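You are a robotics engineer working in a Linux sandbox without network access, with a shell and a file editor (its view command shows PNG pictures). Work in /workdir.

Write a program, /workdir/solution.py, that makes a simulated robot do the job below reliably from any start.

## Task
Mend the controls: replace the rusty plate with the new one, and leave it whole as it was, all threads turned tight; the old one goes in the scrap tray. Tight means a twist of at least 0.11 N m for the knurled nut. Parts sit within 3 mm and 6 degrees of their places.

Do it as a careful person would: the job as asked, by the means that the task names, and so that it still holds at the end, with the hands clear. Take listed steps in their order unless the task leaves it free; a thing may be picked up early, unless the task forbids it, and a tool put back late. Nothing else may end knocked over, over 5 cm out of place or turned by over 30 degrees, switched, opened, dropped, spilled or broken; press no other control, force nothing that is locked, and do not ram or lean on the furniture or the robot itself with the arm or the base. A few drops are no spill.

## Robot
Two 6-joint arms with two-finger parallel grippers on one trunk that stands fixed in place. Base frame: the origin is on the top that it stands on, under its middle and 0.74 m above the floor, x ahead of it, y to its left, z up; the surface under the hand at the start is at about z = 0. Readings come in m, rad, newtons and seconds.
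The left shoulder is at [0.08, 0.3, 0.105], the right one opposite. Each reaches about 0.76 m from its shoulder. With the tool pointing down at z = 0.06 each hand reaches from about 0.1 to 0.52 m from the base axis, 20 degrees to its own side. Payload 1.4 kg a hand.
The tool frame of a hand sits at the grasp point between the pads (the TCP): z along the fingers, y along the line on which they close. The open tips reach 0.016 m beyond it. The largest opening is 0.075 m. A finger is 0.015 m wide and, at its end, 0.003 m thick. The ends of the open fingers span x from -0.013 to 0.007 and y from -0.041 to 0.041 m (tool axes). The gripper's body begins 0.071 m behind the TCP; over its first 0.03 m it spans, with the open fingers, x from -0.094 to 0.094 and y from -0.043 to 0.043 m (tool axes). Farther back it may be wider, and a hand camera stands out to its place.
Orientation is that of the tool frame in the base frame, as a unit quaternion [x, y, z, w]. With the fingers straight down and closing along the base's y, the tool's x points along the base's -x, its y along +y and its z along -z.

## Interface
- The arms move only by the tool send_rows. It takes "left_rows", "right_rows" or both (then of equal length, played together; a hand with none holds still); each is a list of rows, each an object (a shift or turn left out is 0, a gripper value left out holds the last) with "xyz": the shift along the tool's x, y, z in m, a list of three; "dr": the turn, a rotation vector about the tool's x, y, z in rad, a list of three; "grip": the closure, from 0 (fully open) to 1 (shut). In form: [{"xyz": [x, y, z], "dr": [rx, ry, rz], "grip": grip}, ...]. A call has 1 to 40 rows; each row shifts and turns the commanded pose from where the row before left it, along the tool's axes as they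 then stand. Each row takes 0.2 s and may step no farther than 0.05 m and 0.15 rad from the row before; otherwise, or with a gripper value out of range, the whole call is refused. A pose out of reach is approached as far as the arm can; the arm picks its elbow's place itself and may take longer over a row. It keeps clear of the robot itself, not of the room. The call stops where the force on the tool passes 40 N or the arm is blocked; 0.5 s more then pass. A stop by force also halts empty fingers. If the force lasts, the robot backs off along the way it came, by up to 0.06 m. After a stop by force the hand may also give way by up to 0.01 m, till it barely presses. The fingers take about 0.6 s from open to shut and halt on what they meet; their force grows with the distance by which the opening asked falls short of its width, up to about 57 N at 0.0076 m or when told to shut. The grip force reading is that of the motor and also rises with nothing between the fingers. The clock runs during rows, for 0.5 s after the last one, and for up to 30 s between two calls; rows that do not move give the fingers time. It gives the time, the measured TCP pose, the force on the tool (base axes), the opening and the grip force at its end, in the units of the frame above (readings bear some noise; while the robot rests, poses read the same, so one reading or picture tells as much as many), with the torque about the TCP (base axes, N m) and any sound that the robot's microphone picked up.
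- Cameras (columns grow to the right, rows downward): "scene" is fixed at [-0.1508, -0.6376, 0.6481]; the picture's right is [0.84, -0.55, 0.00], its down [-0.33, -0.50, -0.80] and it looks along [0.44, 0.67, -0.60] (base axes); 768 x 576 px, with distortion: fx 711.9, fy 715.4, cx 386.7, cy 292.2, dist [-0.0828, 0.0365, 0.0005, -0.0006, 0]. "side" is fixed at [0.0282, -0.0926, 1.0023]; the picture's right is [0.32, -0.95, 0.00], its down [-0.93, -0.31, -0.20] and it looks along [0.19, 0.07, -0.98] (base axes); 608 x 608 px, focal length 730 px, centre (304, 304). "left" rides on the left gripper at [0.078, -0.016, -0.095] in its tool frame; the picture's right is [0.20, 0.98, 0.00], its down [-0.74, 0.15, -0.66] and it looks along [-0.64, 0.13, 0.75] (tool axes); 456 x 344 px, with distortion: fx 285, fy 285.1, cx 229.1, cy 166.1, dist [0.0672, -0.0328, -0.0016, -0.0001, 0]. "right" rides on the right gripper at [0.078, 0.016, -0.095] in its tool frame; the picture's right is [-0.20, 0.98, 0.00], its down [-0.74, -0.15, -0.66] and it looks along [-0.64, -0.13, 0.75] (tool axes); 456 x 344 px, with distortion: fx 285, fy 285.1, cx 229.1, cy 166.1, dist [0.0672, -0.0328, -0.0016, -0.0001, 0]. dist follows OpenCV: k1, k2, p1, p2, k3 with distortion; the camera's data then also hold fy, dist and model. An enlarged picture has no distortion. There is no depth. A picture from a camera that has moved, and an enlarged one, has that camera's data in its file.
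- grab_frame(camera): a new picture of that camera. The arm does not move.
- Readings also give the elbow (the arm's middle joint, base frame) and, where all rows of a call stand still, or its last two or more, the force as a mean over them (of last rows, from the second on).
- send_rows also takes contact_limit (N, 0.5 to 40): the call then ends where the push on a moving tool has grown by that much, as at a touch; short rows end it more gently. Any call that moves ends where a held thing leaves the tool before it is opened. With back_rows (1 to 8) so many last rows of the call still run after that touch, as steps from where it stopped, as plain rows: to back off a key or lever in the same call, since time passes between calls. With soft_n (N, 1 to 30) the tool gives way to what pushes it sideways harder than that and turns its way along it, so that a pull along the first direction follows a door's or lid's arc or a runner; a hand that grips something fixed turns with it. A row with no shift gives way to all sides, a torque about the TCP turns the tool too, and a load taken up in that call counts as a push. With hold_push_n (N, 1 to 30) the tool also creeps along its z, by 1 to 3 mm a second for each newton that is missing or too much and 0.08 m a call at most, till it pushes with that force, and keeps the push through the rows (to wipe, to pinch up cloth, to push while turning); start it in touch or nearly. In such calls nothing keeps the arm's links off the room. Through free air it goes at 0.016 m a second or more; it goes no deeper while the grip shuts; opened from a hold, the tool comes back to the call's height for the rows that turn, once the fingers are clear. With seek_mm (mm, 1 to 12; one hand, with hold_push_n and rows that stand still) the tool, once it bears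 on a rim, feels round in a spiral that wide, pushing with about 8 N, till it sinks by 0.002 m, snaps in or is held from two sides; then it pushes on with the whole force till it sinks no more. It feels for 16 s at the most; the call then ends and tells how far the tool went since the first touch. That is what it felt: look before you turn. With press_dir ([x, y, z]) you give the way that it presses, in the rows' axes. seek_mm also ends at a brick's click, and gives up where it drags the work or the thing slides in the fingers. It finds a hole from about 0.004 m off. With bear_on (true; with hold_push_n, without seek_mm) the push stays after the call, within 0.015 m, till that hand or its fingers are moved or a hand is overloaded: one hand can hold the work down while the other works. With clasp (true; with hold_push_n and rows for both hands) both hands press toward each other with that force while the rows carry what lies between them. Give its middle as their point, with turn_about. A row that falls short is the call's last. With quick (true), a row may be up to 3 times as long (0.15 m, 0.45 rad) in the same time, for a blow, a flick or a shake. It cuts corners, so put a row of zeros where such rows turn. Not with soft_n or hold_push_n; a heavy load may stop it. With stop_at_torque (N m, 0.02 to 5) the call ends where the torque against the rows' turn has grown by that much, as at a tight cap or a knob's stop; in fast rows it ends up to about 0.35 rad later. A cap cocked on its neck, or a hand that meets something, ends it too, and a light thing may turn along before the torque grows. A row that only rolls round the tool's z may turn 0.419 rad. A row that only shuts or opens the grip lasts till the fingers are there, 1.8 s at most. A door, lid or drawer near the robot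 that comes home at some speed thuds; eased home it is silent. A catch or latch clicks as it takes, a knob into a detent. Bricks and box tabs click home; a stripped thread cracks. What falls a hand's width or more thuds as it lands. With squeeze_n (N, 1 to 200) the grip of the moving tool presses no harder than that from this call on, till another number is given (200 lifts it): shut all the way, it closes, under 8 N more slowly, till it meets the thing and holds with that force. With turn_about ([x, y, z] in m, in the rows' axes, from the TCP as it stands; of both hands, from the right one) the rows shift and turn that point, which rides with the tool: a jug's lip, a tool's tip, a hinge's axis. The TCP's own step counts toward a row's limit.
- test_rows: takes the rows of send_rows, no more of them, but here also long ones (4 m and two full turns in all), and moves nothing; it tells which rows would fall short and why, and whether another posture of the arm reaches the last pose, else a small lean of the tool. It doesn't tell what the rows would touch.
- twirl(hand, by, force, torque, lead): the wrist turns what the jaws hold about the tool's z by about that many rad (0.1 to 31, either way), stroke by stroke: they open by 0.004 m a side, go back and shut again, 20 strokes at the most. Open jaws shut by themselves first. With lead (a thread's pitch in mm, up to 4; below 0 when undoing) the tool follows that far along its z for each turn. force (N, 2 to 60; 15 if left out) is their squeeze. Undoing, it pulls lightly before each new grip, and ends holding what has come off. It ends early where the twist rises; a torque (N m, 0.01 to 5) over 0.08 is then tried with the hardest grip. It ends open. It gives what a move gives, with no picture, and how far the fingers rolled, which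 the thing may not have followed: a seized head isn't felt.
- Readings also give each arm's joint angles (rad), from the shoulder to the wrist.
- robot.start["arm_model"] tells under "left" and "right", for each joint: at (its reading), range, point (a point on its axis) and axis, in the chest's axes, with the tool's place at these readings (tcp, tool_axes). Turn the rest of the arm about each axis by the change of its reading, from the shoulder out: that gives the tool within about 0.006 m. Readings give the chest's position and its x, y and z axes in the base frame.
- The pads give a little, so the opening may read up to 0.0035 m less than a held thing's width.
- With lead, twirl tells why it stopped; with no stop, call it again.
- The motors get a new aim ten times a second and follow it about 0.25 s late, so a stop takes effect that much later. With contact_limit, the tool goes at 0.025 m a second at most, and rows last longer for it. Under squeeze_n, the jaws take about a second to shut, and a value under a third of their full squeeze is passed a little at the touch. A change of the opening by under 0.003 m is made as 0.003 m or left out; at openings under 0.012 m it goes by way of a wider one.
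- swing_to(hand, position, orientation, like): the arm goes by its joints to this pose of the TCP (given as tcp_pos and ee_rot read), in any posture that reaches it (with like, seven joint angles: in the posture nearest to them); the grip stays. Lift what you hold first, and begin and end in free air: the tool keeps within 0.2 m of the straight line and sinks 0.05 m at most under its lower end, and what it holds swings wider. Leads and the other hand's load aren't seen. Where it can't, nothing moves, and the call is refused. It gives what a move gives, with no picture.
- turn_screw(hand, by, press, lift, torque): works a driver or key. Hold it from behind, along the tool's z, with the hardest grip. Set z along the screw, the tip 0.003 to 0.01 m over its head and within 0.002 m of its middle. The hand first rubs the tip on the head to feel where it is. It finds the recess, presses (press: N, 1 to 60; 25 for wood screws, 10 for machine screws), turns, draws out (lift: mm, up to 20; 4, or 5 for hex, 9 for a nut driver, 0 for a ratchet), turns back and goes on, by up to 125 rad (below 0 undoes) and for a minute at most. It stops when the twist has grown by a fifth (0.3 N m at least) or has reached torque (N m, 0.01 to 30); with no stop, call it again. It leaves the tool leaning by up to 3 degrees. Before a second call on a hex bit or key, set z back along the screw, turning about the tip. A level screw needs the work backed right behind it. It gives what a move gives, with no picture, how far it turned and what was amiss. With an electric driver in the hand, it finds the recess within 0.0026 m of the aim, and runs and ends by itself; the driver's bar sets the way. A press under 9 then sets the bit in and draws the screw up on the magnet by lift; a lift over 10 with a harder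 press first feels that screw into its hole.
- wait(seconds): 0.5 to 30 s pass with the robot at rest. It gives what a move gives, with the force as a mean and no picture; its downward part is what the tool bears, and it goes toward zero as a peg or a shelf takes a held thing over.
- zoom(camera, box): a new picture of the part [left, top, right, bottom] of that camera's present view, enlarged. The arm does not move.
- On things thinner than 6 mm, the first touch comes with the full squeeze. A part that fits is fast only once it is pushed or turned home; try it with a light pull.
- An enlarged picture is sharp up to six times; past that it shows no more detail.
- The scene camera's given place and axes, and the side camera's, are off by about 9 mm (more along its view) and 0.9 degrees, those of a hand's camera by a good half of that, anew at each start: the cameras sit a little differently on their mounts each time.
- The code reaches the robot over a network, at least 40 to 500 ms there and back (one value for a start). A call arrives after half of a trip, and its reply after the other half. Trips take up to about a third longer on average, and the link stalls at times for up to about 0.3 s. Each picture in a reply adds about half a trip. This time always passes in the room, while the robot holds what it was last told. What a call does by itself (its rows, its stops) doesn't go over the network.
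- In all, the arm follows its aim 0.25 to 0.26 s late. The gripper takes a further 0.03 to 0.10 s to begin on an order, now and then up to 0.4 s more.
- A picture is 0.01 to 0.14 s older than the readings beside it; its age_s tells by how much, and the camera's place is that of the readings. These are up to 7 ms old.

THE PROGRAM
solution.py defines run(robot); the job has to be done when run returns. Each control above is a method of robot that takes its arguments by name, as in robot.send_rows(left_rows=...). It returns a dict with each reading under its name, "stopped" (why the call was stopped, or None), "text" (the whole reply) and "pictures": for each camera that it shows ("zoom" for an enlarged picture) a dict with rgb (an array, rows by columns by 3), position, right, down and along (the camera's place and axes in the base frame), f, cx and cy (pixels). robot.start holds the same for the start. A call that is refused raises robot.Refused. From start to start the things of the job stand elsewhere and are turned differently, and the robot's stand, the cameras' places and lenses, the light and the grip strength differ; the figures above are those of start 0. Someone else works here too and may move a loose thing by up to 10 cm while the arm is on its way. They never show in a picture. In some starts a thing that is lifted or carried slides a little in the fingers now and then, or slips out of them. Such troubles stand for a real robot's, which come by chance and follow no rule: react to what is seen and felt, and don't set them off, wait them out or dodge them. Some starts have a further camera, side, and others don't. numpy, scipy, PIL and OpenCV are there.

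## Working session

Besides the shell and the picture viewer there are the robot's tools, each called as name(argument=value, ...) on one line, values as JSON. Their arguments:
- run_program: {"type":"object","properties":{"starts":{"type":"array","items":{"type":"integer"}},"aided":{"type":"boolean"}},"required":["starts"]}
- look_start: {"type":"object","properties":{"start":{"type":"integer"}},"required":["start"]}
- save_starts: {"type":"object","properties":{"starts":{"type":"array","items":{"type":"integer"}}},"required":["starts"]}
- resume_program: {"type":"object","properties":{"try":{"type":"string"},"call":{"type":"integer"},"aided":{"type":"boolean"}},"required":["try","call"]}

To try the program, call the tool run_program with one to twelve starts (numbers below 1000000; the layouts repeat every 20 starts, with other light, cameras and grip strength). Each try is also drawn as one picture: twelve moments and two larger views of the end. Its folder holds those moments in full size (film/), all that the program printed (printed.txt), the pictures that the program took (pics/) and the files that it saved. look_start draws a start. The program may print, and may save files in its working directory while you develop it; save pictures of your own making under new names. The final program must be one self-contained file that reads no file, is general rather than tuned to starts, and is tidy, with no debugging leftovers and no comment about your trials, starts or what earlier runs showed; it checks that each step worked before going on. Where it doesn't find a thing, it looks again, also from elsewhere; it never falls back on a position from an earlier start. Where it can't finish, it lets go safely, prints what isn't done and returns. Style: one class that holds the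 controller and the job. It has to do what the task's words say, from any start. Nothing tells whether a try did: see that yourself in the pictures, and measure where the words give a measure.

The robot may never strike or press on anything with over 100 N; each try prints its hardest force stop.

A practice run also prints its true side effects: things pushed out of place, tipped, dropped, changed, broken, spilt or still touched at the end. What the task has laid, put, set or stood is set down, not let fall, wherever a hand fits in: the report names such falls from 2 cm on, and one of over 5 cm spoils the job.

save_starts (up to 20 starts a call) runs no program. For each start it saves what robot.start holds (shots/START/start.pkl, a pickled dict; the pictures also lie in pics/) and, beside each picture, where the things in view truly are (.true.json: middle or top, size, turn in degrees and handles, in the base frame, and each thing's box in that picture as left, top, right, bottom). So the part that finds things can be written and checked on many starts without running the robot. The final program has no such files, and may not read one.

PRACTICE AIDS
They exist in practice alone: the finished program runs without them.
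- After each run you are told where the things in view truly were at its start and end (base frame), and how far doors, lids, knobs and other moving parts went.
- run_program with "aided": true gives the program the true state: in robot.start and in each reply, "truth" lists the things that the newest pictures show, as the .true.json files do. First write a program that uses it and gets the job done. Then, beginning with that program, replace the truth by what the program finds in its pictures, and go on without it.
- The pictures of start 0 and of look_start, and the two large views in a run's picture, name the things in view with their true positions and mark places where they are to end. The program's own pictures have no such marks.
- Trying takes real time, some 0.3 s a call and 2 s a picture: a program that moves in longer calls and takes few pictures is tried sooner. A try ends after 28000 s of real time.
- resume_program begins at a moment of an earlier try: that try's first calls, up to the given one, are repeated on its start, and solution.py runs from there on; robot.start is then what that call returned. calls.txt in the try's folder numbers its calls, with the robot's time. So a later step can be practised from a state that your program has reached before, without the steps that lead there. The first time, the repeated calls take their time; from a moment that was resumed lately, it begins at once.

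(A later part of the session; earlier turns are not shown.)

```bash
cd /workdir && cat geo.py
```

```text
"""Replace the rusty control plate: knobs and nuts off, plates swapped, nuts and knobs on again."""
from itertools import product
from types import SimpleNamespace

import cv2
import numpy as np
from scipy.spatial import ConvexHull
from scipy.spatial.transform import Rotation

MM = 0.001
SIDE = {"left": 1, "right": -1}
OTHER = {"left": "right", "right": "left"}
JOINTS = [0, 1, 3, 4, 5, 6]      # the readings that belong to joints which move
SHOULDER = (0.06, 0.3)           # the upright axis of the left arm
ROLL = 1.95                      # how far the tool turns either way from facing away from the shoulder
TURNS = np.array([0, 1, -1, 2, -2, 3, -3, 4, -4, 5, -5]) * ROLL / 5
LEANS = np.linspace(-0.56, 0.56, 29)
OPEN = 75 * MM
TIP = 16 * MM                    # from the TCP to the ends of the fingers

# The jig's frame lies on the table under the middle post, with y along the row of posts.
POSTS = (48 * MM, 0.0, -48 * MM)
PLATE_SEAT = 42 * MM
NUT_SEAT = 44 * MM
KNOB_SEAT = 52 * MM
BUSH_TOP = 51 * MM
SHAFT_TOP = 63 * MM
TRAY_FLOOR = 4 * MM
PITCH = 0.75 * MM
THREAD = 4.7 * MM                # how far a nut rises from its seat till it is free
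CELL = 1.5 * MM                  # the grid on which pictures are searched
CLEAR = 95 * MM                  # a TCP height at which fingers and their load pass over the jig


# ---------------------------------------------------------------- poses

def pose(position=(0, 0, 0), rotation=(0, 0, 0)):
    """A 4x4 pose from a position and a rotation vector or matrix."""
    result = np.eye(4)
    rotation = np.asarray(rotation, float)
    result[:3, :3] = rotation if rotation.ndim == 2 else cv2.Rodrigues(rotation)[0]
    result[:3, 3] = position
    return result


def inverse(frame):
    return pose(-frame[:3, :3].T @ frame[:3, 3], frame[:3, :3].T)


def apply(frame, points):
    return np.asarray(points, float) @ frame[:3, :3].T + frame[:3, 3]


def twist(frame):
    """Position and rotation vector of a pose, as six numbers."""
    return np.r_[frame[:3, 3], Rotation.from_matrix(frame[:3, :3]).as_rotvec()]


def gap(start, end):
    """Shift and turn from one pose to another, in the axes that both are given in."""
    turn = Rotation.from_matrix(end[:3, :3] @ start[:3, :3].T).as_rotvec()
    return np.r_[end[:3, 3] - start[:3, 3], turn]


def lever(arm):
    """Takes a small shift and turn at one point to those at another, which lies arm away."""
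    result = np.eye(6)
    result[:3, 3:] = np.cross(np.eye(3), arm).T
    return result


def heading(frame):
    """Turn about the vertical, read from the y axis, for an upright thing or a lowered tool."""
    return float(np.arctan2(-frame[0, 1], frame[1, 1]))


def tilt(frame):
    return float(np.arccos(np.clip(frame[2, 2], -1, 1)))


def upright(position, yaw=0.0):
    return pose(position, (0, 0, yaw))


def pointing_down(position, yaw):
    return upright(position, yaw) @ pose(rotation=(0, np.pi, 0))


def raised(frame, height):
    return pose((0, 0, height)) @ frame


def wrap(angle, period=2 * np.pi):
    return (angle + period / 2) % period - period / 2


# ---------------------------------------------------------------- shapes
# A solid is the convex hull of its vertices, grown by a radius. Its channel names the picture
# channel that is higher inside its outline than outside; without one it only hides other solids.

def solid(vertices, channel=None, radius=0.0):
    return SimpleNamespace(vertices=np.asarray(vertices, float), channel=channel, radius=radius)


def block(size_x, size_y, foot, top, channel=None, radius=0.0):
    x, y = size_x / 2 - radius, size_y / 2 - radius
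    corners = [(i * x, j * y, z) for i in (-1, 1) for j in (-1, 1) for z in (foot + radius, top - radius)]
    return solid(corners, channel, radius)


def turned(profile, channel=None, centres=((0, 0),)):
    """A round solid from (radius, height) pairs in mm; with more centres, the hull of all."""
    angle = np.linspace(0, 2 * np.pi, 32, endpoint=False)
    rings = [np.c_[x + r * np.cos(angle), y + r * np.sin(angle), np.full(32, z)]
             for x, y in centres for r, z in profile]
    return solid(np.concatenate(rings) * MM, channel)


def placed(shape, frame, tracked=True):
    return solid(apply(frame, shape.vertices), shape.channel if tracked else None, shape.radius)


def fingertips(width):
    tip = np.array([(6.6, 2.95, 14.9), (6.6, 2, 16), (-4.1, 2.95, 16), (6.2, -0.1, 15.4), (-4.1, -0.1, 15.4),
                    (6.5, -0.1, -2), (-20.1, -0.1, -2), (6.5, 6.05, -2)]) * MM
    return [solid((tip + (0, width / 2, 0)) * (1, side, 1), "dark") for side in (-1, 1)]


def gripper(width):
    root = np.array([(x, y, z) for z, near, far, thick in ((-1, 7, -20, 6.5), (-68, 16, -60, 24))
                     for x in (near, far) for y in (0, thick)]) * MM
    roots = [solid((root + (0, width / 2, 0)) * (1, side, 1)) for side in (-1, 1)]
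    return fingertips(width) + roots + [block(44 * MM, 90 * MM, -100 * MM, -71 * MM)]


def hand_points(width, opening):
    """Points on the fingers, from an opening down to a width, and a little ahead of the gripper's body."""
    levels = np.array([16, 12, 7, 2, -4, -12, -22, -35, -50, -68])
    near, far, thick = (np.interp(levels, (-68, -2, 16), sizes) for sizes in ((16, 7, 7), (-60, -20, -4), (24, 6, 3)))
    x, y = np.linspace(near, far, 9), np.linspace(width / 2 / MM + 2, opening / 2 / MM + thick, 3)
    fingers = np.stack(np.broadcast_arrays(x[:, None], np.r_[y, -y][None], levels), -1).reshape(-1, 3)
    body = list(product(np.linspace(-30, 94, 9), np.linspace(-43, 43, 7), [-51]))
    return np.r_[fingers, body] * MM


def relief(solids):
    """A function that gives the height of some solids, or of the table, under each of some points."""
    hulls = [(ConvexHull(shape.vertices[:, :2]).equations, shape.radius + 1.5 * MM,
              shape.vertices[:, 2].max() + shape.radius) for shape in solids]
    return lambda points: np.max([top * ((points[:, :2] @ sides[:, :2].T + sides[:, 2]).max(1) < margin)
                                  for sides, margin, top in hulls], 0)


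JIG_BASE = block(90.2 * MM, 200 * MM, 1.6 * MM, 13 * MM, "dark", 1.4 * MM)
JIG_BLOCK = block(63.6 * MM, 159.5 * MM, 13 * MM, 26.2 * MM, "warm", 0.5 * MM)
JIG_WIRING = placed(block(16 * MM, 116 * MM, 28 * MM, 40 * MM), pose((21 * MM, 0, 0)))
POT = turned([(12, 26), (12, 42)])
BUSH = turned([(4.7, 44), (4.7, 51)], "brass")
SHAFT = turned([(3, 51), (3, 62), (2, 63)])
PLATE = turned([(16.7, 0), (16.7, 2)], "any", [(0, -63), (0, 63)])
NUT = turned([(7.9, 0), (7.9, 6)], "brass")
KNOB = turned([(9.2, 0), (9.2, 14.5), (8.5, 16.3), (6.5, 17.8), (3.5, 18.7), (0.5, 19)], "black")
TRAY = turned([(6, 0), (11, 28)], "red", list(product((-39, 39), (-94, 94))))
TRAY_WALLS = [placed(block(size_x * MM, size_y * MM, 0, 28 * MM), pose((side * x * MM, side * y * MM, 0)))
              for size_x, size_y, x, y in ((8, 210, 46, 0), (100, 8, 0, 101)) for side in (-1, 1)]


def plate_holes(frame):
    """What shows through a plate's holes, given its pose in the camera: the near rims above, the far ones below."""
    eye = inverse(frame)[:2, 3]
    ring = turned([(5.3, 0)]).vertices[:, :2]
    return [solid(np.c_[ring + (0, y), 2 * MM * (ring @ (eye - (0, y)) > 0)], "any") for y in POSTS]


# How each kind of part is taken, in mm and N: the openings at which it is held, the opening to come down with,
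# how far the tips go past its middle, by how much they may be stopped short of that, and the squeeze.
# Round parts also have the tilts, in degrees, at which they come to rest.
KINDS = {"knob": dict(shape=KNOB, widths=(16.5, 20.5), opening=38, depth=8, give=6, squeeze=45, tilts=(0, 90, 141, 180)),
         "nut": dict(shape=NUT, widths=(13, 16.7), opening=30, depth=3, give=2, squeeze=35, tilts=(0, 45, 90)),
         "new plate": dict(shape=PLATE, widths=(29, 36), opening=52, depth=6, give=5.5, squeeze=35),
         "rusty plate": dict(shape=PLATE, widths=(29, 36), opening=52, depth=6, give=5.5, squeeze=35),
         "tray": dict(shape=TRAY)}


def make_part(kind, post=None, fitted=False):
    """A part is fitted to the jig, or held with a grip, or loose at a frame, which is a guess unless it was seen."""
    part = SimpleNamespace(kind=kind, post=post, fitted=fitted, frame=None, seen=False, grip=None, **KINDS[kind])
    for name in KINDS[kind].keys() & {"widths", "opening", "depth", "give"}:
        setattr(part, name, np.multiply(KINDS[kind][name], MM))
    part.size = np.ptp(part.shape.vertices, axis=0)
    part.middle = part.size * (0, 0, 0.5)
    part.round = "tilts" in KINDS[kind]
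    return part


def resting_poses(part):
    """The ways in which a round part can lie, each with its middle at the origin."""
    return [upright((0, 0, 0), np.radians(azimuth)) @ pose(rotation=(0, np.radians(angle), 0)) @ pose(-part.middle)
            for angle in part.tilts for azimuth in (range(0, 360, 10) if angle % 180 else [0])]


# ---------------------------------------------------------------- pictures

def make_view(picture, white=None):
    """An undistorted picture with the colour channels in which outlines are sought."""
    rgb, focal = picture["rgb"], picture["f"]
    centre = np.array([picture["cx"], picture["cy"]]) - 0.5
    if "dist" in picture:
        ideal = np.array([[focal, 0, centre[0]], [0, focal, centre[1]], [0, 0, 1]])
        actual = ideal.copy()
        actual[1, 1] = picture["fy"]
        maps = cv2.initUndistortRectifyMap(actual, np.array(picture["dist"], float), None, ideal,
                                           rgb.shape[1::-1], cv2.CV_32FC1)
        rgb = cv2.remap(rgb, *maps, cv2.INTER_CUBIC, borderMode=cv2.BORDER_REPLICATE)
    colour = rgb.astype(np.float32)
    if white is None:
        level = colour.mean(2)
        grey = (np.ptp(colour, axis=2) < 0.22 * level) & (level > 70) & (level < 190)
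        white = np.median(colour[grey], 0) if grey.sum() > 200 else np.full(3, 128, np.float32)
    red, green, blue = np.moveaxis(colour / white, 2, 0)
    third = (red + green + blue) / 3 + 0.05
    channels = {"light": np.log(third), "warm": (red - blue) / third,
                "brass": (green - blue) / third, "red": (red - green) / third}
    channels["dark"] = -channels["light"]
    channels["cool"] = -channels["warm"]
    channels["pale"] = -channels["red"]
    channels["black"] = channels["dark"] / 2 + channels["cool"]
    channels["any"] = np.dstack([channels["light"], channels["warm"], channels["red"]])
    axes = np.stack([picture["right"], picture["down"], picture["along"]], 1)
    return SimpleNamespace(rgb=rgb, colour=colour, focal=focal, centre=centre, white=white, channels=channels,
                           size=np.array(rgb.shape[1::-1]), hidden=np.zeros(rgb.shape[:2], np.uint8),
                           camera=pose(picture["position"], Rotation.from_matrix(axes).as_matrix()))


def project(view, points):
    return points[..., :2] / points[..., 2:] * view.focal + view.centre


def inside(view, pixels, margin=4):
    return ((pixels > margin) & (pixels < view.size - 1 - margin)).all(-1)


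def sample(image, pixels):
    flat = pixels.reshape(-1, *pixels.shape[-2:]).astype(np.float32)
    values = cv2.remap(image, flat[..., 0], flat[..., 1], cv2.INTER_LINEAR, borderMode=cv2.BORDER_REPLICATE)
    return values.reshape(pixels.shape[:-1] + image.shape[2:])


def paint(view, mask, shape, frame, margin):
    """Mark the pixels that a solid covers, given its pose in the camera, and a margin in m."""
    points = apply(frame, shape.vertices)
    if points[:, 2].max() < 0.01:
        return
    points[:, 2] = np.maximum(points[:, 2], 0.004)
    pixels = np.clip(project(view, points), -8000, 8000).astype(np.float32)
    hull = cv2.convexHull(pixels).round().astype(np.int32)
    border = (margin + shape.radius) * view.focal / max(points[:, 2].max(), 0.1)
    cv2.fillConvexPoly(mask, hull, 1)
    cv2.polylines(mask, [hull], True, 1, int(2 * border + 1))


def outline(view, shape, frame, step):
    """Points along a solid's outline, in the camera's frame, and their outward normals in the picture."""
    points = apply(frame, shape.vertices)
    if points[:, 2].min() < 0.01:
        return np.zeros((0, 3)), np.zeros((0, 2))
    pixels = project(view, points)
    first = cv2.convexHull(pixels.astype(np.float32), returnPoints=False)[:, 0]
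    second = np.roll(first, -1)
    sides = pixels[second] - pixels[first]
    lengths = np.linalg.norm(sides, axis=1)
    run = np.r_[0, np.cumsum(lengths)]
    stations = np.arange(step / 2, run[-1], step)
    side = np.searchsorted(run, stations) - 1
    share = ((stations - run[side]) / lengths[side])[:, None]
    start, end = points[first[side]], points[second[side]]
    share = share * start[:, 2:] / (share * start[:, 2:] + (1 - share) * end[:, 2:])
    found = start + share * (end - start)
    normals = np.c_[sides[side, 1], -sides[side, 0]] / lengths[side, None]
    outward = np.c_[normals, -(normals * found[:, :2]).sum(1) / found[:, 2]]
    return found + shape.radius * outward / np.linalg.norm(outward, axis=1)[:, None], normals


def visible_outlines(view, solids, frame, step, clip=True):
    """(channel, points, normals) of each tracked solid, where no solid before it in the list hides it."""
    mask = view.hidden.copy() if clip else np.zeros_like(view.hidden)
    result = []
    for shape in solids:
        if shape.channel:
            points, normals = outline(view, shape, frame, step)
            pixels = project(view, points)
            shown = inside(view, pixels)
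            keep = shown.copy() if clip else np.ones(len(points), bool)
            columns, rows = pixels[shown].round().astype(int).T
            keep[shown] = mask[rows, columns] == 0
            if keep.any():
                result.append((shape.channel, points[keep], normals[keep]))
        paint(view, mask, shape, frame, 0.8 * MM)
    return result


def find_edges(view, channel, pixels, normals, reach):
    """How far outward from each pixel the channel falls most steeply, and a weight for that edge."""
    steps = np.arange(-reach - 3.5, reach + 3.51, 0.5)
    lines = pixels[:, None] + steps[None, :, None] * normals[:, None]
    along = np.c_[-normals[:, 1], normals[:, 0]][:, None]
    taps = np.arange(-6, 7, dtype=np.float32)
    kernel = -taps * np.exp(-taps ** 2 / 8)

    def fall_of(image):
        profile = sum(sample(image, lines + k * along) for k in (-1.5, 0, 1.5)) / 3
        return cv2.filter2D(profile, -1, kernel[None] / kernel[:6].sum())[:, 4:-4]

    steps, row = steps[4:-4], np.arange(len(pixels))
    fall = fall_of(view.channels[channel])
    if channel == "any":
        fall = np.linalg.norm(fall, axis=2)
    best = np.argmax((fall * np.exp(-0.5 * (steps / reach) ** 2))[:, 1:-1], 1) + 1
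    strength = fall[row, best]
    # The channels are ratios, which shift a blurred edge; the plain colours place it truly.
    colours = fall_of(view.colour)
    fall = (colours * colours[row, best][:, None]).sum(2)
    for _ in range(3):
        climb = (fall[row, best + 1] > fall[row, best]) * 1 - (fall[row, best - 1] > fall[row, best])
        best = np.clip(best + climb, 1, len(steps) - 2)
    before, peak, after = fall[row, best - 1], fall[row, best], fall[row, best + 1]
    offset = np.clip(0.5 * (before - after) / np.minimum(before - 2 * peak + after, -1e-9), -1, 1)
    weight = np.clip((strength - 0.05) / 0.15, 0, 1) * (peak >= np.maximum(before, after))
    return steps[best] + 0.5 * offset, weight


def sweep(view, frames, outlines, shifts, blur=2.0, least=0.0):
    """Shift each of a thing's poses in the camera to where it suits best; gives the scores and the new poses.

    Each outline point in view counts with the contrast across it, less the least that is expected.
    """
    smooth, scores, shifted = {}, [], []
    clear = (view.hidden == 0).astype(np.float32)
    for frame in frames:
        score, count = np.zeros(len(shifts)), 1
        for channel, points, normals in outlines(frame, 4 * blur, False):
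            if channel not in smooth:
                smooth[channel] = cv2.GaussianBlur(view.channels[channel], (0, 0), blur)
            pixels = project(view, points[None] + shifts[:, None])
            fall = (sample(smooth[channel], pixels - 2 * blur * normals)
                    - sample(smooth[channel], pixels + 2 * blur * normals))
            if channel == "any":
                fall = np.linalg.norm(fall, axis=2)
            score += ((np.clip(fall, -0.3, 0.5) - least) * inside(view, pixels) * sample(clear, pixels)).sum(1)
            count += len(points)
        scores.append(score.max() / count)
        shifted.append(pose(shifts[score.argmax()]) @ frame)
    return np.array(scores), shifted


def best_of(scores, frames):
    return frames[int(np.argmax(scores))]


def grid(span, step, heights=(0.0,)):
    line = np.arange(-span, span + step / 2, step)
    return np.stack(np.meshgrid(line, line, heights), -1).reshape(-1, 3)


def fit(view, frame, outlines, spread, reaches, prior=None, step=4.0):
    """Refine a thing's pose in the camera till its outlines lie on the picture's edges.

    spread gives how far the pose may stray from the prior: three shifts and three turns in the
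    thing's own frame. The result tells the share of outline points that found their edge, their
    number, and the information that they hold about those six values.
    """
    prior = frame if prior is None else prior
    stiffness = np.diag(1 / np.square(spread))
    for reach in reaches:
        groups = outlines(frame, step, True)
        if not groups:
            return SimpleNamespace(frame=frame, share=0.0, count=0, information=np.zeros((6, 6)))
        edges = [find_edges(view, channel, project(view, points), normals, reach)
                 for channel, points, normals in groups]
        offsets, weights = (np.concatenate(part) for part in zip(*edges))
        points, normals = (np.concatenate(part) for part in list(zip(*groups))[1:])
        rough = max(1.0, 0.25 * MM * view.focal / np.median(points[:, 2]))
        pull = np.c_[normals, -(normals * points[:, :2]).sum(1) / points[:, 2]] * view.focal / points[:, 2:]
        pull = pull @ frame[:3, :3]
        jacobian = np.c_[pull, np.cross(apply(inverse(frame), points), pull)]
        strayed = twist(inverse(prior) @ frame)
        change = np.zeros(6)
        for round_ in range(6):
            scale = max(0.6 * rough, reach / 3 * 0.7 ** round_)
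            robust = weights / (1 + ((offsets - jacobian @ change) / scale) ** 2) ** 2 / rough ** 2
            information = jacobian.T @ (robust[:, None] * jacobian)
            change = np.linalg.solve(information + stiffness, jacobian.T @ (robust * offsets) - stiffness @ strayed)
        good = (np.abs(offsets - jacobian @ change) < 1.2 * rough) & (weights > 0.3)
        frame = frame @ pose(change[:3], change[3:])
    return SimpleNamespace(frame=frame, share=good.mean(), count=int(good.sum()), information=information)


def outlines_of(view, solids):
    return lambda frame, step, clip: visible_outlines(view, solids, frame, step, clip)


def outlines_for(view, part):
    if "plate" in part.kind:
        return lambda frame, step, clip: visible_outlines(view, plate_holes(frame) + [PLATE], frame, step, clip)
    return outlines_of(view, [part.shape])


def patches(view, mask, height):
    """Patches of a pixel mask as rectangles on the level plane at a height, the largest first."""
    mask = cv2.morphologyEx((mask & (view.hidden == 0)).astype(np.uint8), cv2.MORPH_OPEN, np.ones((2, 2)))
    mask = cv2.morphologyEx(mask, cv2.MORPH_CLOSE, np.ones((5, 5)))
    result = []
    for contour in cv2.findContours(mask, cv2.RETR_EXTERNAL, cv2.CHAIN_APPROX_NONE)[0]:
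        pixels = contour[:, 0]
        rays = np.c_[(pixels - view.centre) / view.focal, np.ones(len(pixels))] @ view.camera[:3, :3].T
        if len(pixels) < 12 or rays[:, 2].max() > -0.15:
            continue
        eye = view.camera[:3, 3]
        flat = (eye + rays * ((height - eye[2]) / rays[:, 2:]))[:, :2].astype(np.float32)
        middle, sides, angle = cv2.minAreaRect(flat)
        yaw = np.radians(angle) + (np.pi / 2 if sides[0] > sides[1] else 0)
        result.append(SimpleNamespace(middle=np.array(middle), length=max(sides), yaw=wrap(yaw, np.pi),
                                      area=cv2.contourArea(flat)))
    return sorted(result, key=lambda patch: -patch.area)


def coloured(view, kind):
    """The pixels whose colour, against that of the table, is that of the jig's block or of the tray."""
    light, warm, brass, red = (cv2.GaussianBlur(view.channels[name], (0, 0), 1.0)
                               for name in ("light", "warm", "brass", "red"))
    if kind == "jig":
        return (warm > 0.25) & (red > 0.15) & (red < 0.8) & (red > 0.9 * brass) & (light < 0.1)
    return (red > 0.6) & (brass < 0.2 * red)


def is_rusty(view, frame):
    """Whether the plate at a pose in the camera is of the colour of rust."""
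    pixels = project(view, apply(frame, list(product(np.arange(-12, 13, 4) * MM, np.arange(-68, 69, 4) * MM, [2 * MM]))))
    shown = inside(view, pixels) & (sample(view.hidden, pixels[None])[0] == 0)
    return np.median(sample(view.channels["red"], pixels[None])[0][shown]) > 0.1


def from_above(view, channel, height):
    """A channel laid out on the level plane at a height: the grid's points, its values, and where they show."""
    eye, along = view.camera[:3, 3], view.camera[:3, 2]
    points = (eye + along * (height - eye[2]) / along[2] + grid(120 * CELL, CELL)).reshape(241, 241, 3)
    seen = apply(inverse(view.camera), points)
    pixels = project(view, seen)
    shown = inside(view, pixels) & (seen[..., 2] > 0.02) & (sample(view.hidden, pixels) == 0)
    values = sample(cv2.GaussianBlur(view.channels[channel], (0, 0), 0.8), pixels)
    return points, values, cv2.erode(shown.astype(np.float32), np.ones((3, 3)))


def round_guesses(view, part):
    """Where a view has spots of a round part's size and colour: their strengths, and points on their rays."""
    points, values, shown = from_above(view, part.shape.channel, part.middle[2])
    radius = part.size[0] / 2 / CELL
    core, fine = (cv2.GaussianBlur(values * shown, (0, 0), share * radius)
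                  / (cv2.GaussianBlur(shown, (0, 0), share * radius) + 1e-6) for share in (0.5, 0.3))
    steps = [np.round(2 * radius * np.array([np.cos(angle), np.sin(angle)])).astype(int)
             for angle in np.linspace(0, 2 * np.pi, 12, endpoint=False)]
    falls = np.sort([np.clip(core - np.roll(fine, step, (0, 1)), -0.2, 0.5) * np.roll(shown, step, (0, 1))
                     for step in steps], 0)
    score = cv2.GaussianBlur((falls[:7].mean(0) + falls.mean(0)) / 2 * shown, (0, 0), 1.5)
    peaks = (score == cv2.dilate(score, np.ones((9, 9)))) & (score > 0.1)
    return score[peaks], points[peaks]


def plate_guesses(view):
    """Level poses at which the edges in a view run as those of a plate would, the best first."""
    places, fields = [], []
    for height in np.array([2, 12, 22, 32, 45, 64]) * MM:
        points, values, shown = from_above(view, "any", height)
        field = (((cv2.Scharr(values, -1, 1, 0) + 1j * cv2.Scharr(values, -1, 0, 1)) / 32) ** 2).sum(2)
        places.append(points.reshape(-1, 3) - (0, 0, 2 * MM))
        fields.append(np.fft.fft2(field / (np.abs(field) + 0.04 ** 2) * shown, (320, 320)))
    cells = np.fft.fftfreq(320, 1 / 320) * CELL
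    guesses = []
    for yaw, narrowed in product(np.radians(np.arange(0, 180, 5)), (1, 0.75)):
        local = (cells[None] + 1j * cells[:, None]) * np.exp(-1j * yaw)
        local = local.real / narrowed + 1j * local.imag
        rims = [(local - 1j * np.clip(local.imag, -63 * MM, 63 * MM), 16.7 * MM)]
        rims += [(local - 1j * y, 5.3 * MM) for y in POSTS]
        pattern = np.zeros((320, 320), complex)
        for arm, radius in rims:
            near = np.abs(np.abs(arm) - radius) < 3 * CELL
            pattern[near] += np.exp(2j * (np.angle(arm[near]) + yaw) - 0.5 * ((np.abs(arm[near]) - radius) / CELL) ** 2)
        spectrum = np.fft.fft2(pattern).conj() / np.abs(pattern).sum()
        for points, field in zip(places, fields):
            score = np.fft.ifft2(field * spectrum).real[:241, :241].ravel()
            guesses.append((score.max(), upright(points[score.argmax()], yaw)))
    kept = []
    for _, frame in sorted(guesses, key=lambda guess: -guess[0]):
        if all(np.linalg.norm(frame[:3, 3] - other[:3, 3]) > 0.025 or abs(frame[:3, 1] @ other[:3, 0]) > 0.3
               for other in kept):
            kept.append(frame)
    return kept[:8]
```

```bash
cd /workdir && cat core.py
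```

```text
class Unfinished(Exception):
    """A step could not be done."""


class Slipped(Exception):
    """The held thing has left the fingers."""


class Mender:
    """Controls both arms and does the job."""

    def __init__(self, robot):
        self.robot = robot
        self.state = dict(robot.start)
        self.model = robot.start["arm_model"]
        self.aim = {hand: self.reading(hand) for hand in SIDE}
        self.lens = {hand: make_view(robot.start["pictures"][hand]) for hand in SIDE}
        self.mount = {hand: inverse(self.reading(hand)) @ self.lens[hand].camera for hand in SIDE}
        self.white = dict.fromkeys(SIDE)
        # What the readings get wrong: six joint angles, then a shift and a turn of the arm's foot.
        spread = np.r_[np.radians([1, 1.5, 1.5, 4, 3, 3]), 0.02, 0.02, 0.006, np.radians([0.6, 0.6, 0.6])]
        self.errors = {hand: np.zeros(12) for hand in SIDE}
        self.doubt = {hand: np.diag(spread ** 2) for hand in SIDE}
        self.slack = {hand: np.eye(4) for hand in SIDE}
        self.sightings = dict.fromkeys(SIDE, 0)
        self.hand = None
        self.held = None
        self.jig = None
        self.knobs = [make_part("knob", post, True) for post in range(3)]
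        self.nuts = [make_part("nut", post, True) for post in range(3)]
        self.rusty, self.new, self.tray = make_part("rusty plate", 1, True), make_part("new plate", 1), make_part("tray")
        self.friction = [0.0] * 3

    # ------------------------------------------------------------ where the working hand is

    def reading(self, hand=None):
        hand = hand or self.hand
        return pose(self.state[hand + "_tcp_pos"], Rotation.from_quat(self.state[hand + "_ee_rot"]).as_matrix())

    def angles(self):
        return np.array(self.state[self.hand + "_joint angles"])[JOINTS]

    def width(self):
        return self.state[self.hand + "_width"]

    def chain(self, angles):
        """The TCP pose at these joint angles, and how it moves with each joint."""
        model = self.model[self.hand]
        frame, pivots, axes = pose(self.robot.start["chest position"]), [], []
        for joint, angle in zip(JOINTS, angles):
            point, axis = np.array(model["point"][joint]), np.array(model["axis"][joint])
            axis = axis / np.linalg.norm(axis)
            pivots.append(apply(frame, point))
            axes.append(frame[:3, :3] @ axis)
            frame = frame @ pose(point, axis * (angle - model["at"][joint])) @ pose(-point)
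        frame = frame @ pose(model["tcp"], Rotation.from_matrix(np.transpose(model["tool_axes"])).as_matrix())
        return frame, np.c_[np.cross(axes, frame[:3, 3] - pivots), axes].T

    def modelled(self, angles):
        errors = self.errors[self.hand]
        frame, jacobian = self.chain(angles + errors[:6])
        return self.slack[self.hand] @ pose(errors[6:9], errors[9:]) @ frame, jacobian

    def tool(self):
        """The best estimate of where the tool truly is."""
        angles = self.angles()
        return self.modelled(angles)[0] @ inverse(self.chain(angles)[0]) @ self.reading()

    def learn(self, found):
        """Update the arm's errors from the jig's pose in a picture (a Kalman step).

        What the lasting errors do not explain is put down to play in the joints, and kept as slack.
        """
        hand = self.hand
        seen = self.jig @ inverse(found.frame) @ inverse(self.mount[hand])
        spin = np.kron(np.eye(2), self.jig[:3, :3])
        carry = lever(seen[:3, 3] - self.jig[:3, 3]) @ spin
        blur = carry @ np.linalg.inv(found.information / 4 + 100 * np.eye(6)) @ carry.T
        play = np.diag(np.r_[[0.7 * MM] * 3, np.radians([0.25] * 3)] ** 2)
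        doubt = self.doubt[hand] + np.diag(np.r_[[1e-4] * 6, 2e-4, 2e-4, 5e-5, 0, 0, 4e-4] ** 2)
        before = self.errors[hand].copy()
        self.slack[hand] = np.eye(4)
        for _ in range(3):
            frame = self.tool()
            jacobian = np.c_[self.modelled(self.angles())[1], lever(frame[:3, 3])]
            gain = doubt @ jacobian.T @ np.linalg.inv(jacobian @ doubt @ jacobian.T + play + blur)
            self.errors[hand] = before + gain @ (gap(frame, seen) + jacobian @ (self.errors[hand] - before))
        self.doubt[hand] = (np.eye(12) - gain @ jacobian) @ doubt
        frame = self.tool()
        rest = play @ np.linalg.solve(play + blur, gap(frame, seen))
        self.slack[hand] = pose(frame[:3, 3] + rest[:3], rest[3:]) @ pose(-frame[:3, 3])
        self.sightings[hand] += 1

    def solve(self, target, angles=None):
        """Joint angles for a true tool pose, and what remains; at a joint's end the tool leans."""
        low, high = np.array(self.model[self.hand]["range"])[JOINTS].T + [[0.015], [-0.015]]
        weights = np.r_[1, 1, 1, 0.02, 0.02, 0.02]
        angles = self.angles() if angles is None else angles
        for _ in range(40):
            frame, jacobian = self.modelled(angles)
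            miss = gap(frame, target)
            free = np.ones(6, bool)
            for _ in range(2):
                step = np.zeros(6)
                step[free] = np.linalg.lstsq(weights[:, None] * jacobian[:, free], weights * miss, rcond=None)[0]
                free &= ~(((angles >= high) & (step > 0)) | ((angles <= low) & (step < 0)))
            if np.abs(step).max() < 2e-5:
                break
            angles = np.clip(angles + step * min(1, 0.3 / np.abs(step).max()), low, high)
        return angles, miss

    def reaches(self, target, lean=0.005):
        """Whether the arm gets to a pose, with the fingers and the camera clear of its own foot."""
        angles, miss = self.solve(target, self.solve(self.facing(target[:3, 3]))[0])
        tip, camera = apply(self.chain(angles)[0], [(0, 0, 0), (0.094, 0, -0.09)]) - (*self.shoulder(), 0)
        cramped = np.hypot(*tip[:2]) < 0.125 or (np.hypot(*camera[:2]) < 0.075 and camera[2] < 0.18)
        return np.linalg.norm(miss[:3]) < MM and np.linalg.norm(miss[3:]) < lean and not cramped

    def shoulder(self):
        return np.array([SHOULDER[0], SHOULDER[1] * SIDE[self.hand]])

    def facing(self, point, turn=0.0):
        """The tool pointing down at a point, turned from the way in which the arm reaches farthest."""
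        away = np.asarray(point[:2]) - self.shoulder()
        return pointing_down(point, np.arctan2(away[1], away[0]) + turn)

    def turn_of(self, frame):
        return wrap(heading(frame) - heading(self.facing(frame[:3, 3])))

    # ------------------------------------------------------------ moving

    def call(self, control, **arguments):
        reply = getattr(self.robot, control)(**arguments)
        self.state.update({key: value for key, value in reply.items() if key != "pictures"})
        return reply

    def send(self, rows, **options):
        reply = self.call("send_rows", **{self.hand + "_rows": rows}, **options)
        if reply["stopped"] or "hold_push_n" in options:
            self.aim[self.hand] = self.reading()
        if self.held and not self.holding(self.held):
            self.leave()
            raise Slipped
        return reply

    def holding(self, part):
        return part.widths[0] < self.width() < part.widths[1]

    def leave(self):
        """Take the held part to be loose from now on, about where the fingers had it."""
        if self.held:
            self.held.frame, self.held = self.tool() @ self.held.grip, None

    def move(self, *targets, step=0.025, turn_step=0.13, opening=None, **options):
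        """Go on from the last aim in straight lines through true tool poses, setting the fingers first."""
        start, angles = self.aim[self.hand], self.angles()
        rows = [] if opening is None else [{"grip": 1 - opening / OPEN}]
        anchor = inverse(self.chain(angles)[0]) @ self.reading()
        for target in targets:
            angles = self.solve(target, angles)[0]
            end = self.chain(angles)[0] @ anchor
            shift, turn = np.split(twist(inverse(start) @ end), 2)
            count = int(max(1, np.ceil(np.linalg.norm(shift) / step), np.ceil(np.linalg.norm(turn) / turn_step)))
            for index in range(count):
                axes = pose(rotation=turn * index / count)[:3, :3]
                rows.append({"xyz": (axes.T @ shift / count).tolist(), "dr": (turn / count).tolist()})
            start = end
        self.aim[self.hand] = start
        for first in range(0, len(rows), 40):
            reply = self.send(rows[first:first + 40], **options)
            if reply["stopped"]:
                break
        return reply

    def near(self, target, across, height, angle=0.02):
        rest = gap(self.tool(), target)
        return np.linalg.norm(rest[:2]) < across and abs(rest[2]) < height and np.linalg.norm(rest[3:]) < angle

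    def settle(self, target, across=MM, height=MM, angle=0.02, tries=6):
        """Nudge the soft arm till its readings put the tool on the target, or as near as it reaches."""
        target = self.modelled(self.solve(target)[0])[0]
        for _ in range(tries):
            if self.near(target, across, height, angle):
                return True
            self.aim[self.hand] = self.reading()
            self.move(target)
        return self.near(target, across, height, angle)

    def travel(self, target, height=CLEAR):
        """Go to a pose by way of a height that clears the work."""
        start, end = (raised(frame, max(0, height - frame[2, 3])) for frame in (self.tool(), target))
        stops = [start] if self.tool()[2, 3] < height else []
        if abs(self.turn_of(end) - self.turn_of(start)) > 1.5:
            stops.append(self.facing((start[:3, 3] + end[:3, 3]) / 2, (self.turn_of(start) + self.turn_of(end)) / 2))
        return self.move(*stops, end, *([target] if target[2, 3] < height else []))

    def rest(self):
        self.travel(pointing_down((0.24, 0.37 * SIDE[self.hand], 0.14), 0), 0.12)

    def use(self, hand):
        """Make a hand the working one, with the other out of its way."""
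        if hand != self.hand and self.hand:
            self.rest()
        self.hand = hand
        if self.jig is not None and self.sightings[hand] < 3:
            self.calibrate_arm()

    def use_nearer(self, point):
        self.use("left" if point[1] > 0 else "right")

    def open_to(self, width):
        self.leave()
        self.send([{"grip": 1 - width / OPEN}])

    # ------------------------------------------------------------ looking

    def look(self, point=None, span=None, past_load=True):
        """A picture from the hand; with a point, enlarged to span m around it."""
        hand = self.hand
        to_camera = inverse(self.mount[hand])
        if point is None:
            picture = self.robot.grab_frame(camera=hand)["pictures"][hand]
        else:
            lens, seen = self.lens[hand], apply(to_camera @ inverse(self.tool()), point)
            half = np.clip(span / 2 * lens.focal / seen[2], 38, lens.size[0] / 2) * lens.size / lens.size[0]
            middle = np.clip(project(lens, seen), half, lens.size - half)
            box = [int(round(value)) for value in np.r_[middle - half, middle + half]]
            picture = self.robot.zoom(camera=hand, box=box)["pictures"]["zoom"]
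        view = make_view(picture, self.white[hand])
        if point is None and self.white[hand] is None:
            self.white[hand] = view.white
        view.camera = self.tool() @ self.mount[hand]
        for shape in gripper(self.width()):
            paint(view, view.hidden, shape, to_camera, 1.2 * MM)
        if self.held and past_load:
            paint(view, view.hidden, self.held.shape, to_camera @ self.held.grip, 3 * MM)
        return view

    def calibrate_camera(self):
        """Find how the camera sits on its mount from where the open fingertips show."""
        hand = self.hand
        for attempt in range(4):
            self.open_to(OPEN)
            self.travel(pointing_down((0.28 - 0.03 * attempt, (0.32 + 0.03 * attempt) * SIDE[hand], 0.14), 0))
            self.look()
            view, width = self.look(apply(self.tool(), (0, 0, 8 * MM)), 0.125), self.width()
            view.hidden[:] = 0

            def outlines(frame, step, clip):
                groups = visible_outlines(view, fingertips(width), frame, step, clip)
                ends = [apply(inverse(frame), points)[:, 2] > MM for _, points, _ in groups]
                return [(name, points[end], normals[end]) for (name, points, normals), end in zip(groups, ends)
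                        if end.any()]

            nominal = inverse(self.mount[hand])
            shifts = grid(12 * MM, 0.8 * MM, np.arange(-18, 19, 3) * MM)
            found = fit(view, best_of(*sweep(view, [nominal], outlines, shifts, 1.5)), outlines,
                        [0.02] * 3 + [0.006] * 3, (6, 4, 3, 2, 2), nominal, 2)
            self.note("tips", view, found, outlines)
            if found.share > 0.85 and found.count > 120:
                self.mount[hand] = inverse(found.frame)
                return
        raise Unfinished(f"the {hand} camera does not show the fingertips")

    def jig_solids(self):
        """The jig with what is on it now, the highest things first."""
        solids = []
        for y, knob, nut in zip(POSTS, self.knobs, self.nuts):
            solids.append(placed(KNOB, pose((0, y, KNOB_SEAT))) if knob.fitted else placed(SHAFT, pose((0, y, 0))))
            solids.append(placed(NUT, pose((0, y, NUT_SEAT)), not knob.fitted) if nut.fitted
                          else placed(BUSH, pose((0, y, 0))))
        if self.rusty.fitted or self.new.fitted:
            solids.append(placed(PLATE, pose((0, 0, PLATE_SEAT)), False))
        solids += [placed(POT, pose((0, y, 0))) for y in POSTS]
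        return solids + [JIG_WIRING, JIG_BLOCK, JIG_BASE]

    def fit_jig(self, view, expected, span):
        """The jig's fit in a view, sought within span m of where it is expected; None if not there."""
        outlines = outlines_of(view, self.jig_solids())
        if span:
            frames = [expected @ upright((0, 0, 0), yaw) for yaw in np.radians([-8, -4, 0, 4, 8])]
            start = best_of(*sweep(view, frames, outlines, grid(span, 3 * MM) @ expected[:3, :3].T))
            found = fit(view, start, outlines, [0.02] * 3 + [0.1] * 3, (12, 10, 8, 6, 4, 3, 2, 2))
        else:
            found = fit(view, expected, outlines, [3 * MM] * 3 + [0.008] * 3, (7, 5, 3, 2, 2))
        self.note("jig", view, found, outlines)
        return found if found.share > 0.75 and found.count > 50 else None

    def sight(self):
        """Measure the tool's pose against the jig."""
        view = self.look()
        expected = inverse(view.camera) @ self.jig
        for span in (0, 0.015) if self.sightings[self.hand] else (0.045,):
            found = self.fit_jig(view, expected, span)
            if found:
                self.learn(found)
                return True
        return False

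    def note(self, *details):
        pass

    def over_jig(self, place, yaw=0.0):
        """A pose from which the hand's camera has the jig in plain view."""
        return pointing_down(apply(upright((place[0], place[1], 0.135), yaw), (-0.02, 0, 0)), yaw)

    def jig_patches(self, view):
        near_tray = cv2.dilate(coloured(view, "tray").astype(np.uint8), np.ones((9, 9))) > 0
        found = patches(view, coloured(view, "jig") & ~near_tray, 35 * MM)
        return [patch for patch in found if patch.area > 6e-4 and 0.1 < patch.middle[0] < 0.42]

    def find_jig(self):
        """Survey the table, then look closely at what may be the jig."""
        for hand, x, y, yaw in (("left", 0.26, 0.24, 1.5), ("right", 0.26, 0.24, 1.5), ("left", 0.2, 0.16, 1.2),
                                ("right", 0.2, 0.16, 1.2), ("left", 0.31, 0.2, 1.8), ("right", 0.31, 0.2, 1.8)):
            if self.held and hand != self.hand:
                continue
            self.use(hand)
            self.travel(pointing_down((x, y * SIDE[hand], 0.15), -yaw * SIDE[hand]))
            for patch in self.jig_patches(self.look())[:2]:
                if patch.middle[1] * SIDE[hand] > -0.04 and self.examine_jig(patch.middle):
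                    return
        raise Unfinished("the jig was not found")

    def examine_jig(self, place):
        for _ in range(3):
            self.travel(self.over_jig(place))
            view = self.look()
            seen = self.jig_patches(view)
            if not seen:
                return False
            place = seen[0].middle
            expected = inverse(view.camera) @ upright((*place, 0), seen[0].yaw)
            found = self.fit_jig(view, expected, 0.03) if seen[0].length > 0.14 else None
            if found:
                world = view.camera @ found.frame
                self.jig = upright((world[0, 3], world[1, 3], 0), heading(world))
                self.learn(found)
                return True
        return False

    def calibrate_arm(self):
        """See the jig from several postures, which tells the errors of the arm's readings."""
        side = SIDE[self.hand]
        for y, yaw, height in ((0.03, 0, 0.135), (0.05, -0.7, 0.12), (0.06, -1.4, 0.11), (0.02, -0.8, 0.105)):
            target = self.over_jig(apply(self.jig, (0, y * side, 0)), heading(self.jig) + yaw * side)
            self.travel(raised(target, height - target[2, 3]))
            self.sight()
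        if self.sightings[self.hand] < 3:
            raise Unfinished(f"the {self.hand} camera does not show the jig")

    def hover(self, target):
        """Go to a pose over the jig, given as a function, and make sure that the jig is still there."""
        self.travel(target())
        if not self.sight():
            self.travel(self.over_jig(self.jig[:3, 3]))
            if not self.sight():
                self.find_jig()
            self.travel(target())
            self.sight()

    def approach(self, target, above=25 * MM):
        """Come down to a pose at the jig, given as a function, and check it in pictures."""
        self.hover(lambda: raised(target(), above))
        self.settle(raised(target(), above), 2 * MM, 3 * MM)
        self.move(target(), step=0.008)
        self.sight()
        self.settle(target())

    def on_jig(self, post, height):
        return apply(self.jig, (0, POSTS[post], height))

    def seat(self, part):
        """The pose that a part has when it is fitted."""
        height = {"knob": KNOB_SEAT, "nut": NUT_SEAT}.get(part.kind, PLATE_SEAT)
        return upright(self.on_jig(part.post, height), heading(self.jig))
```

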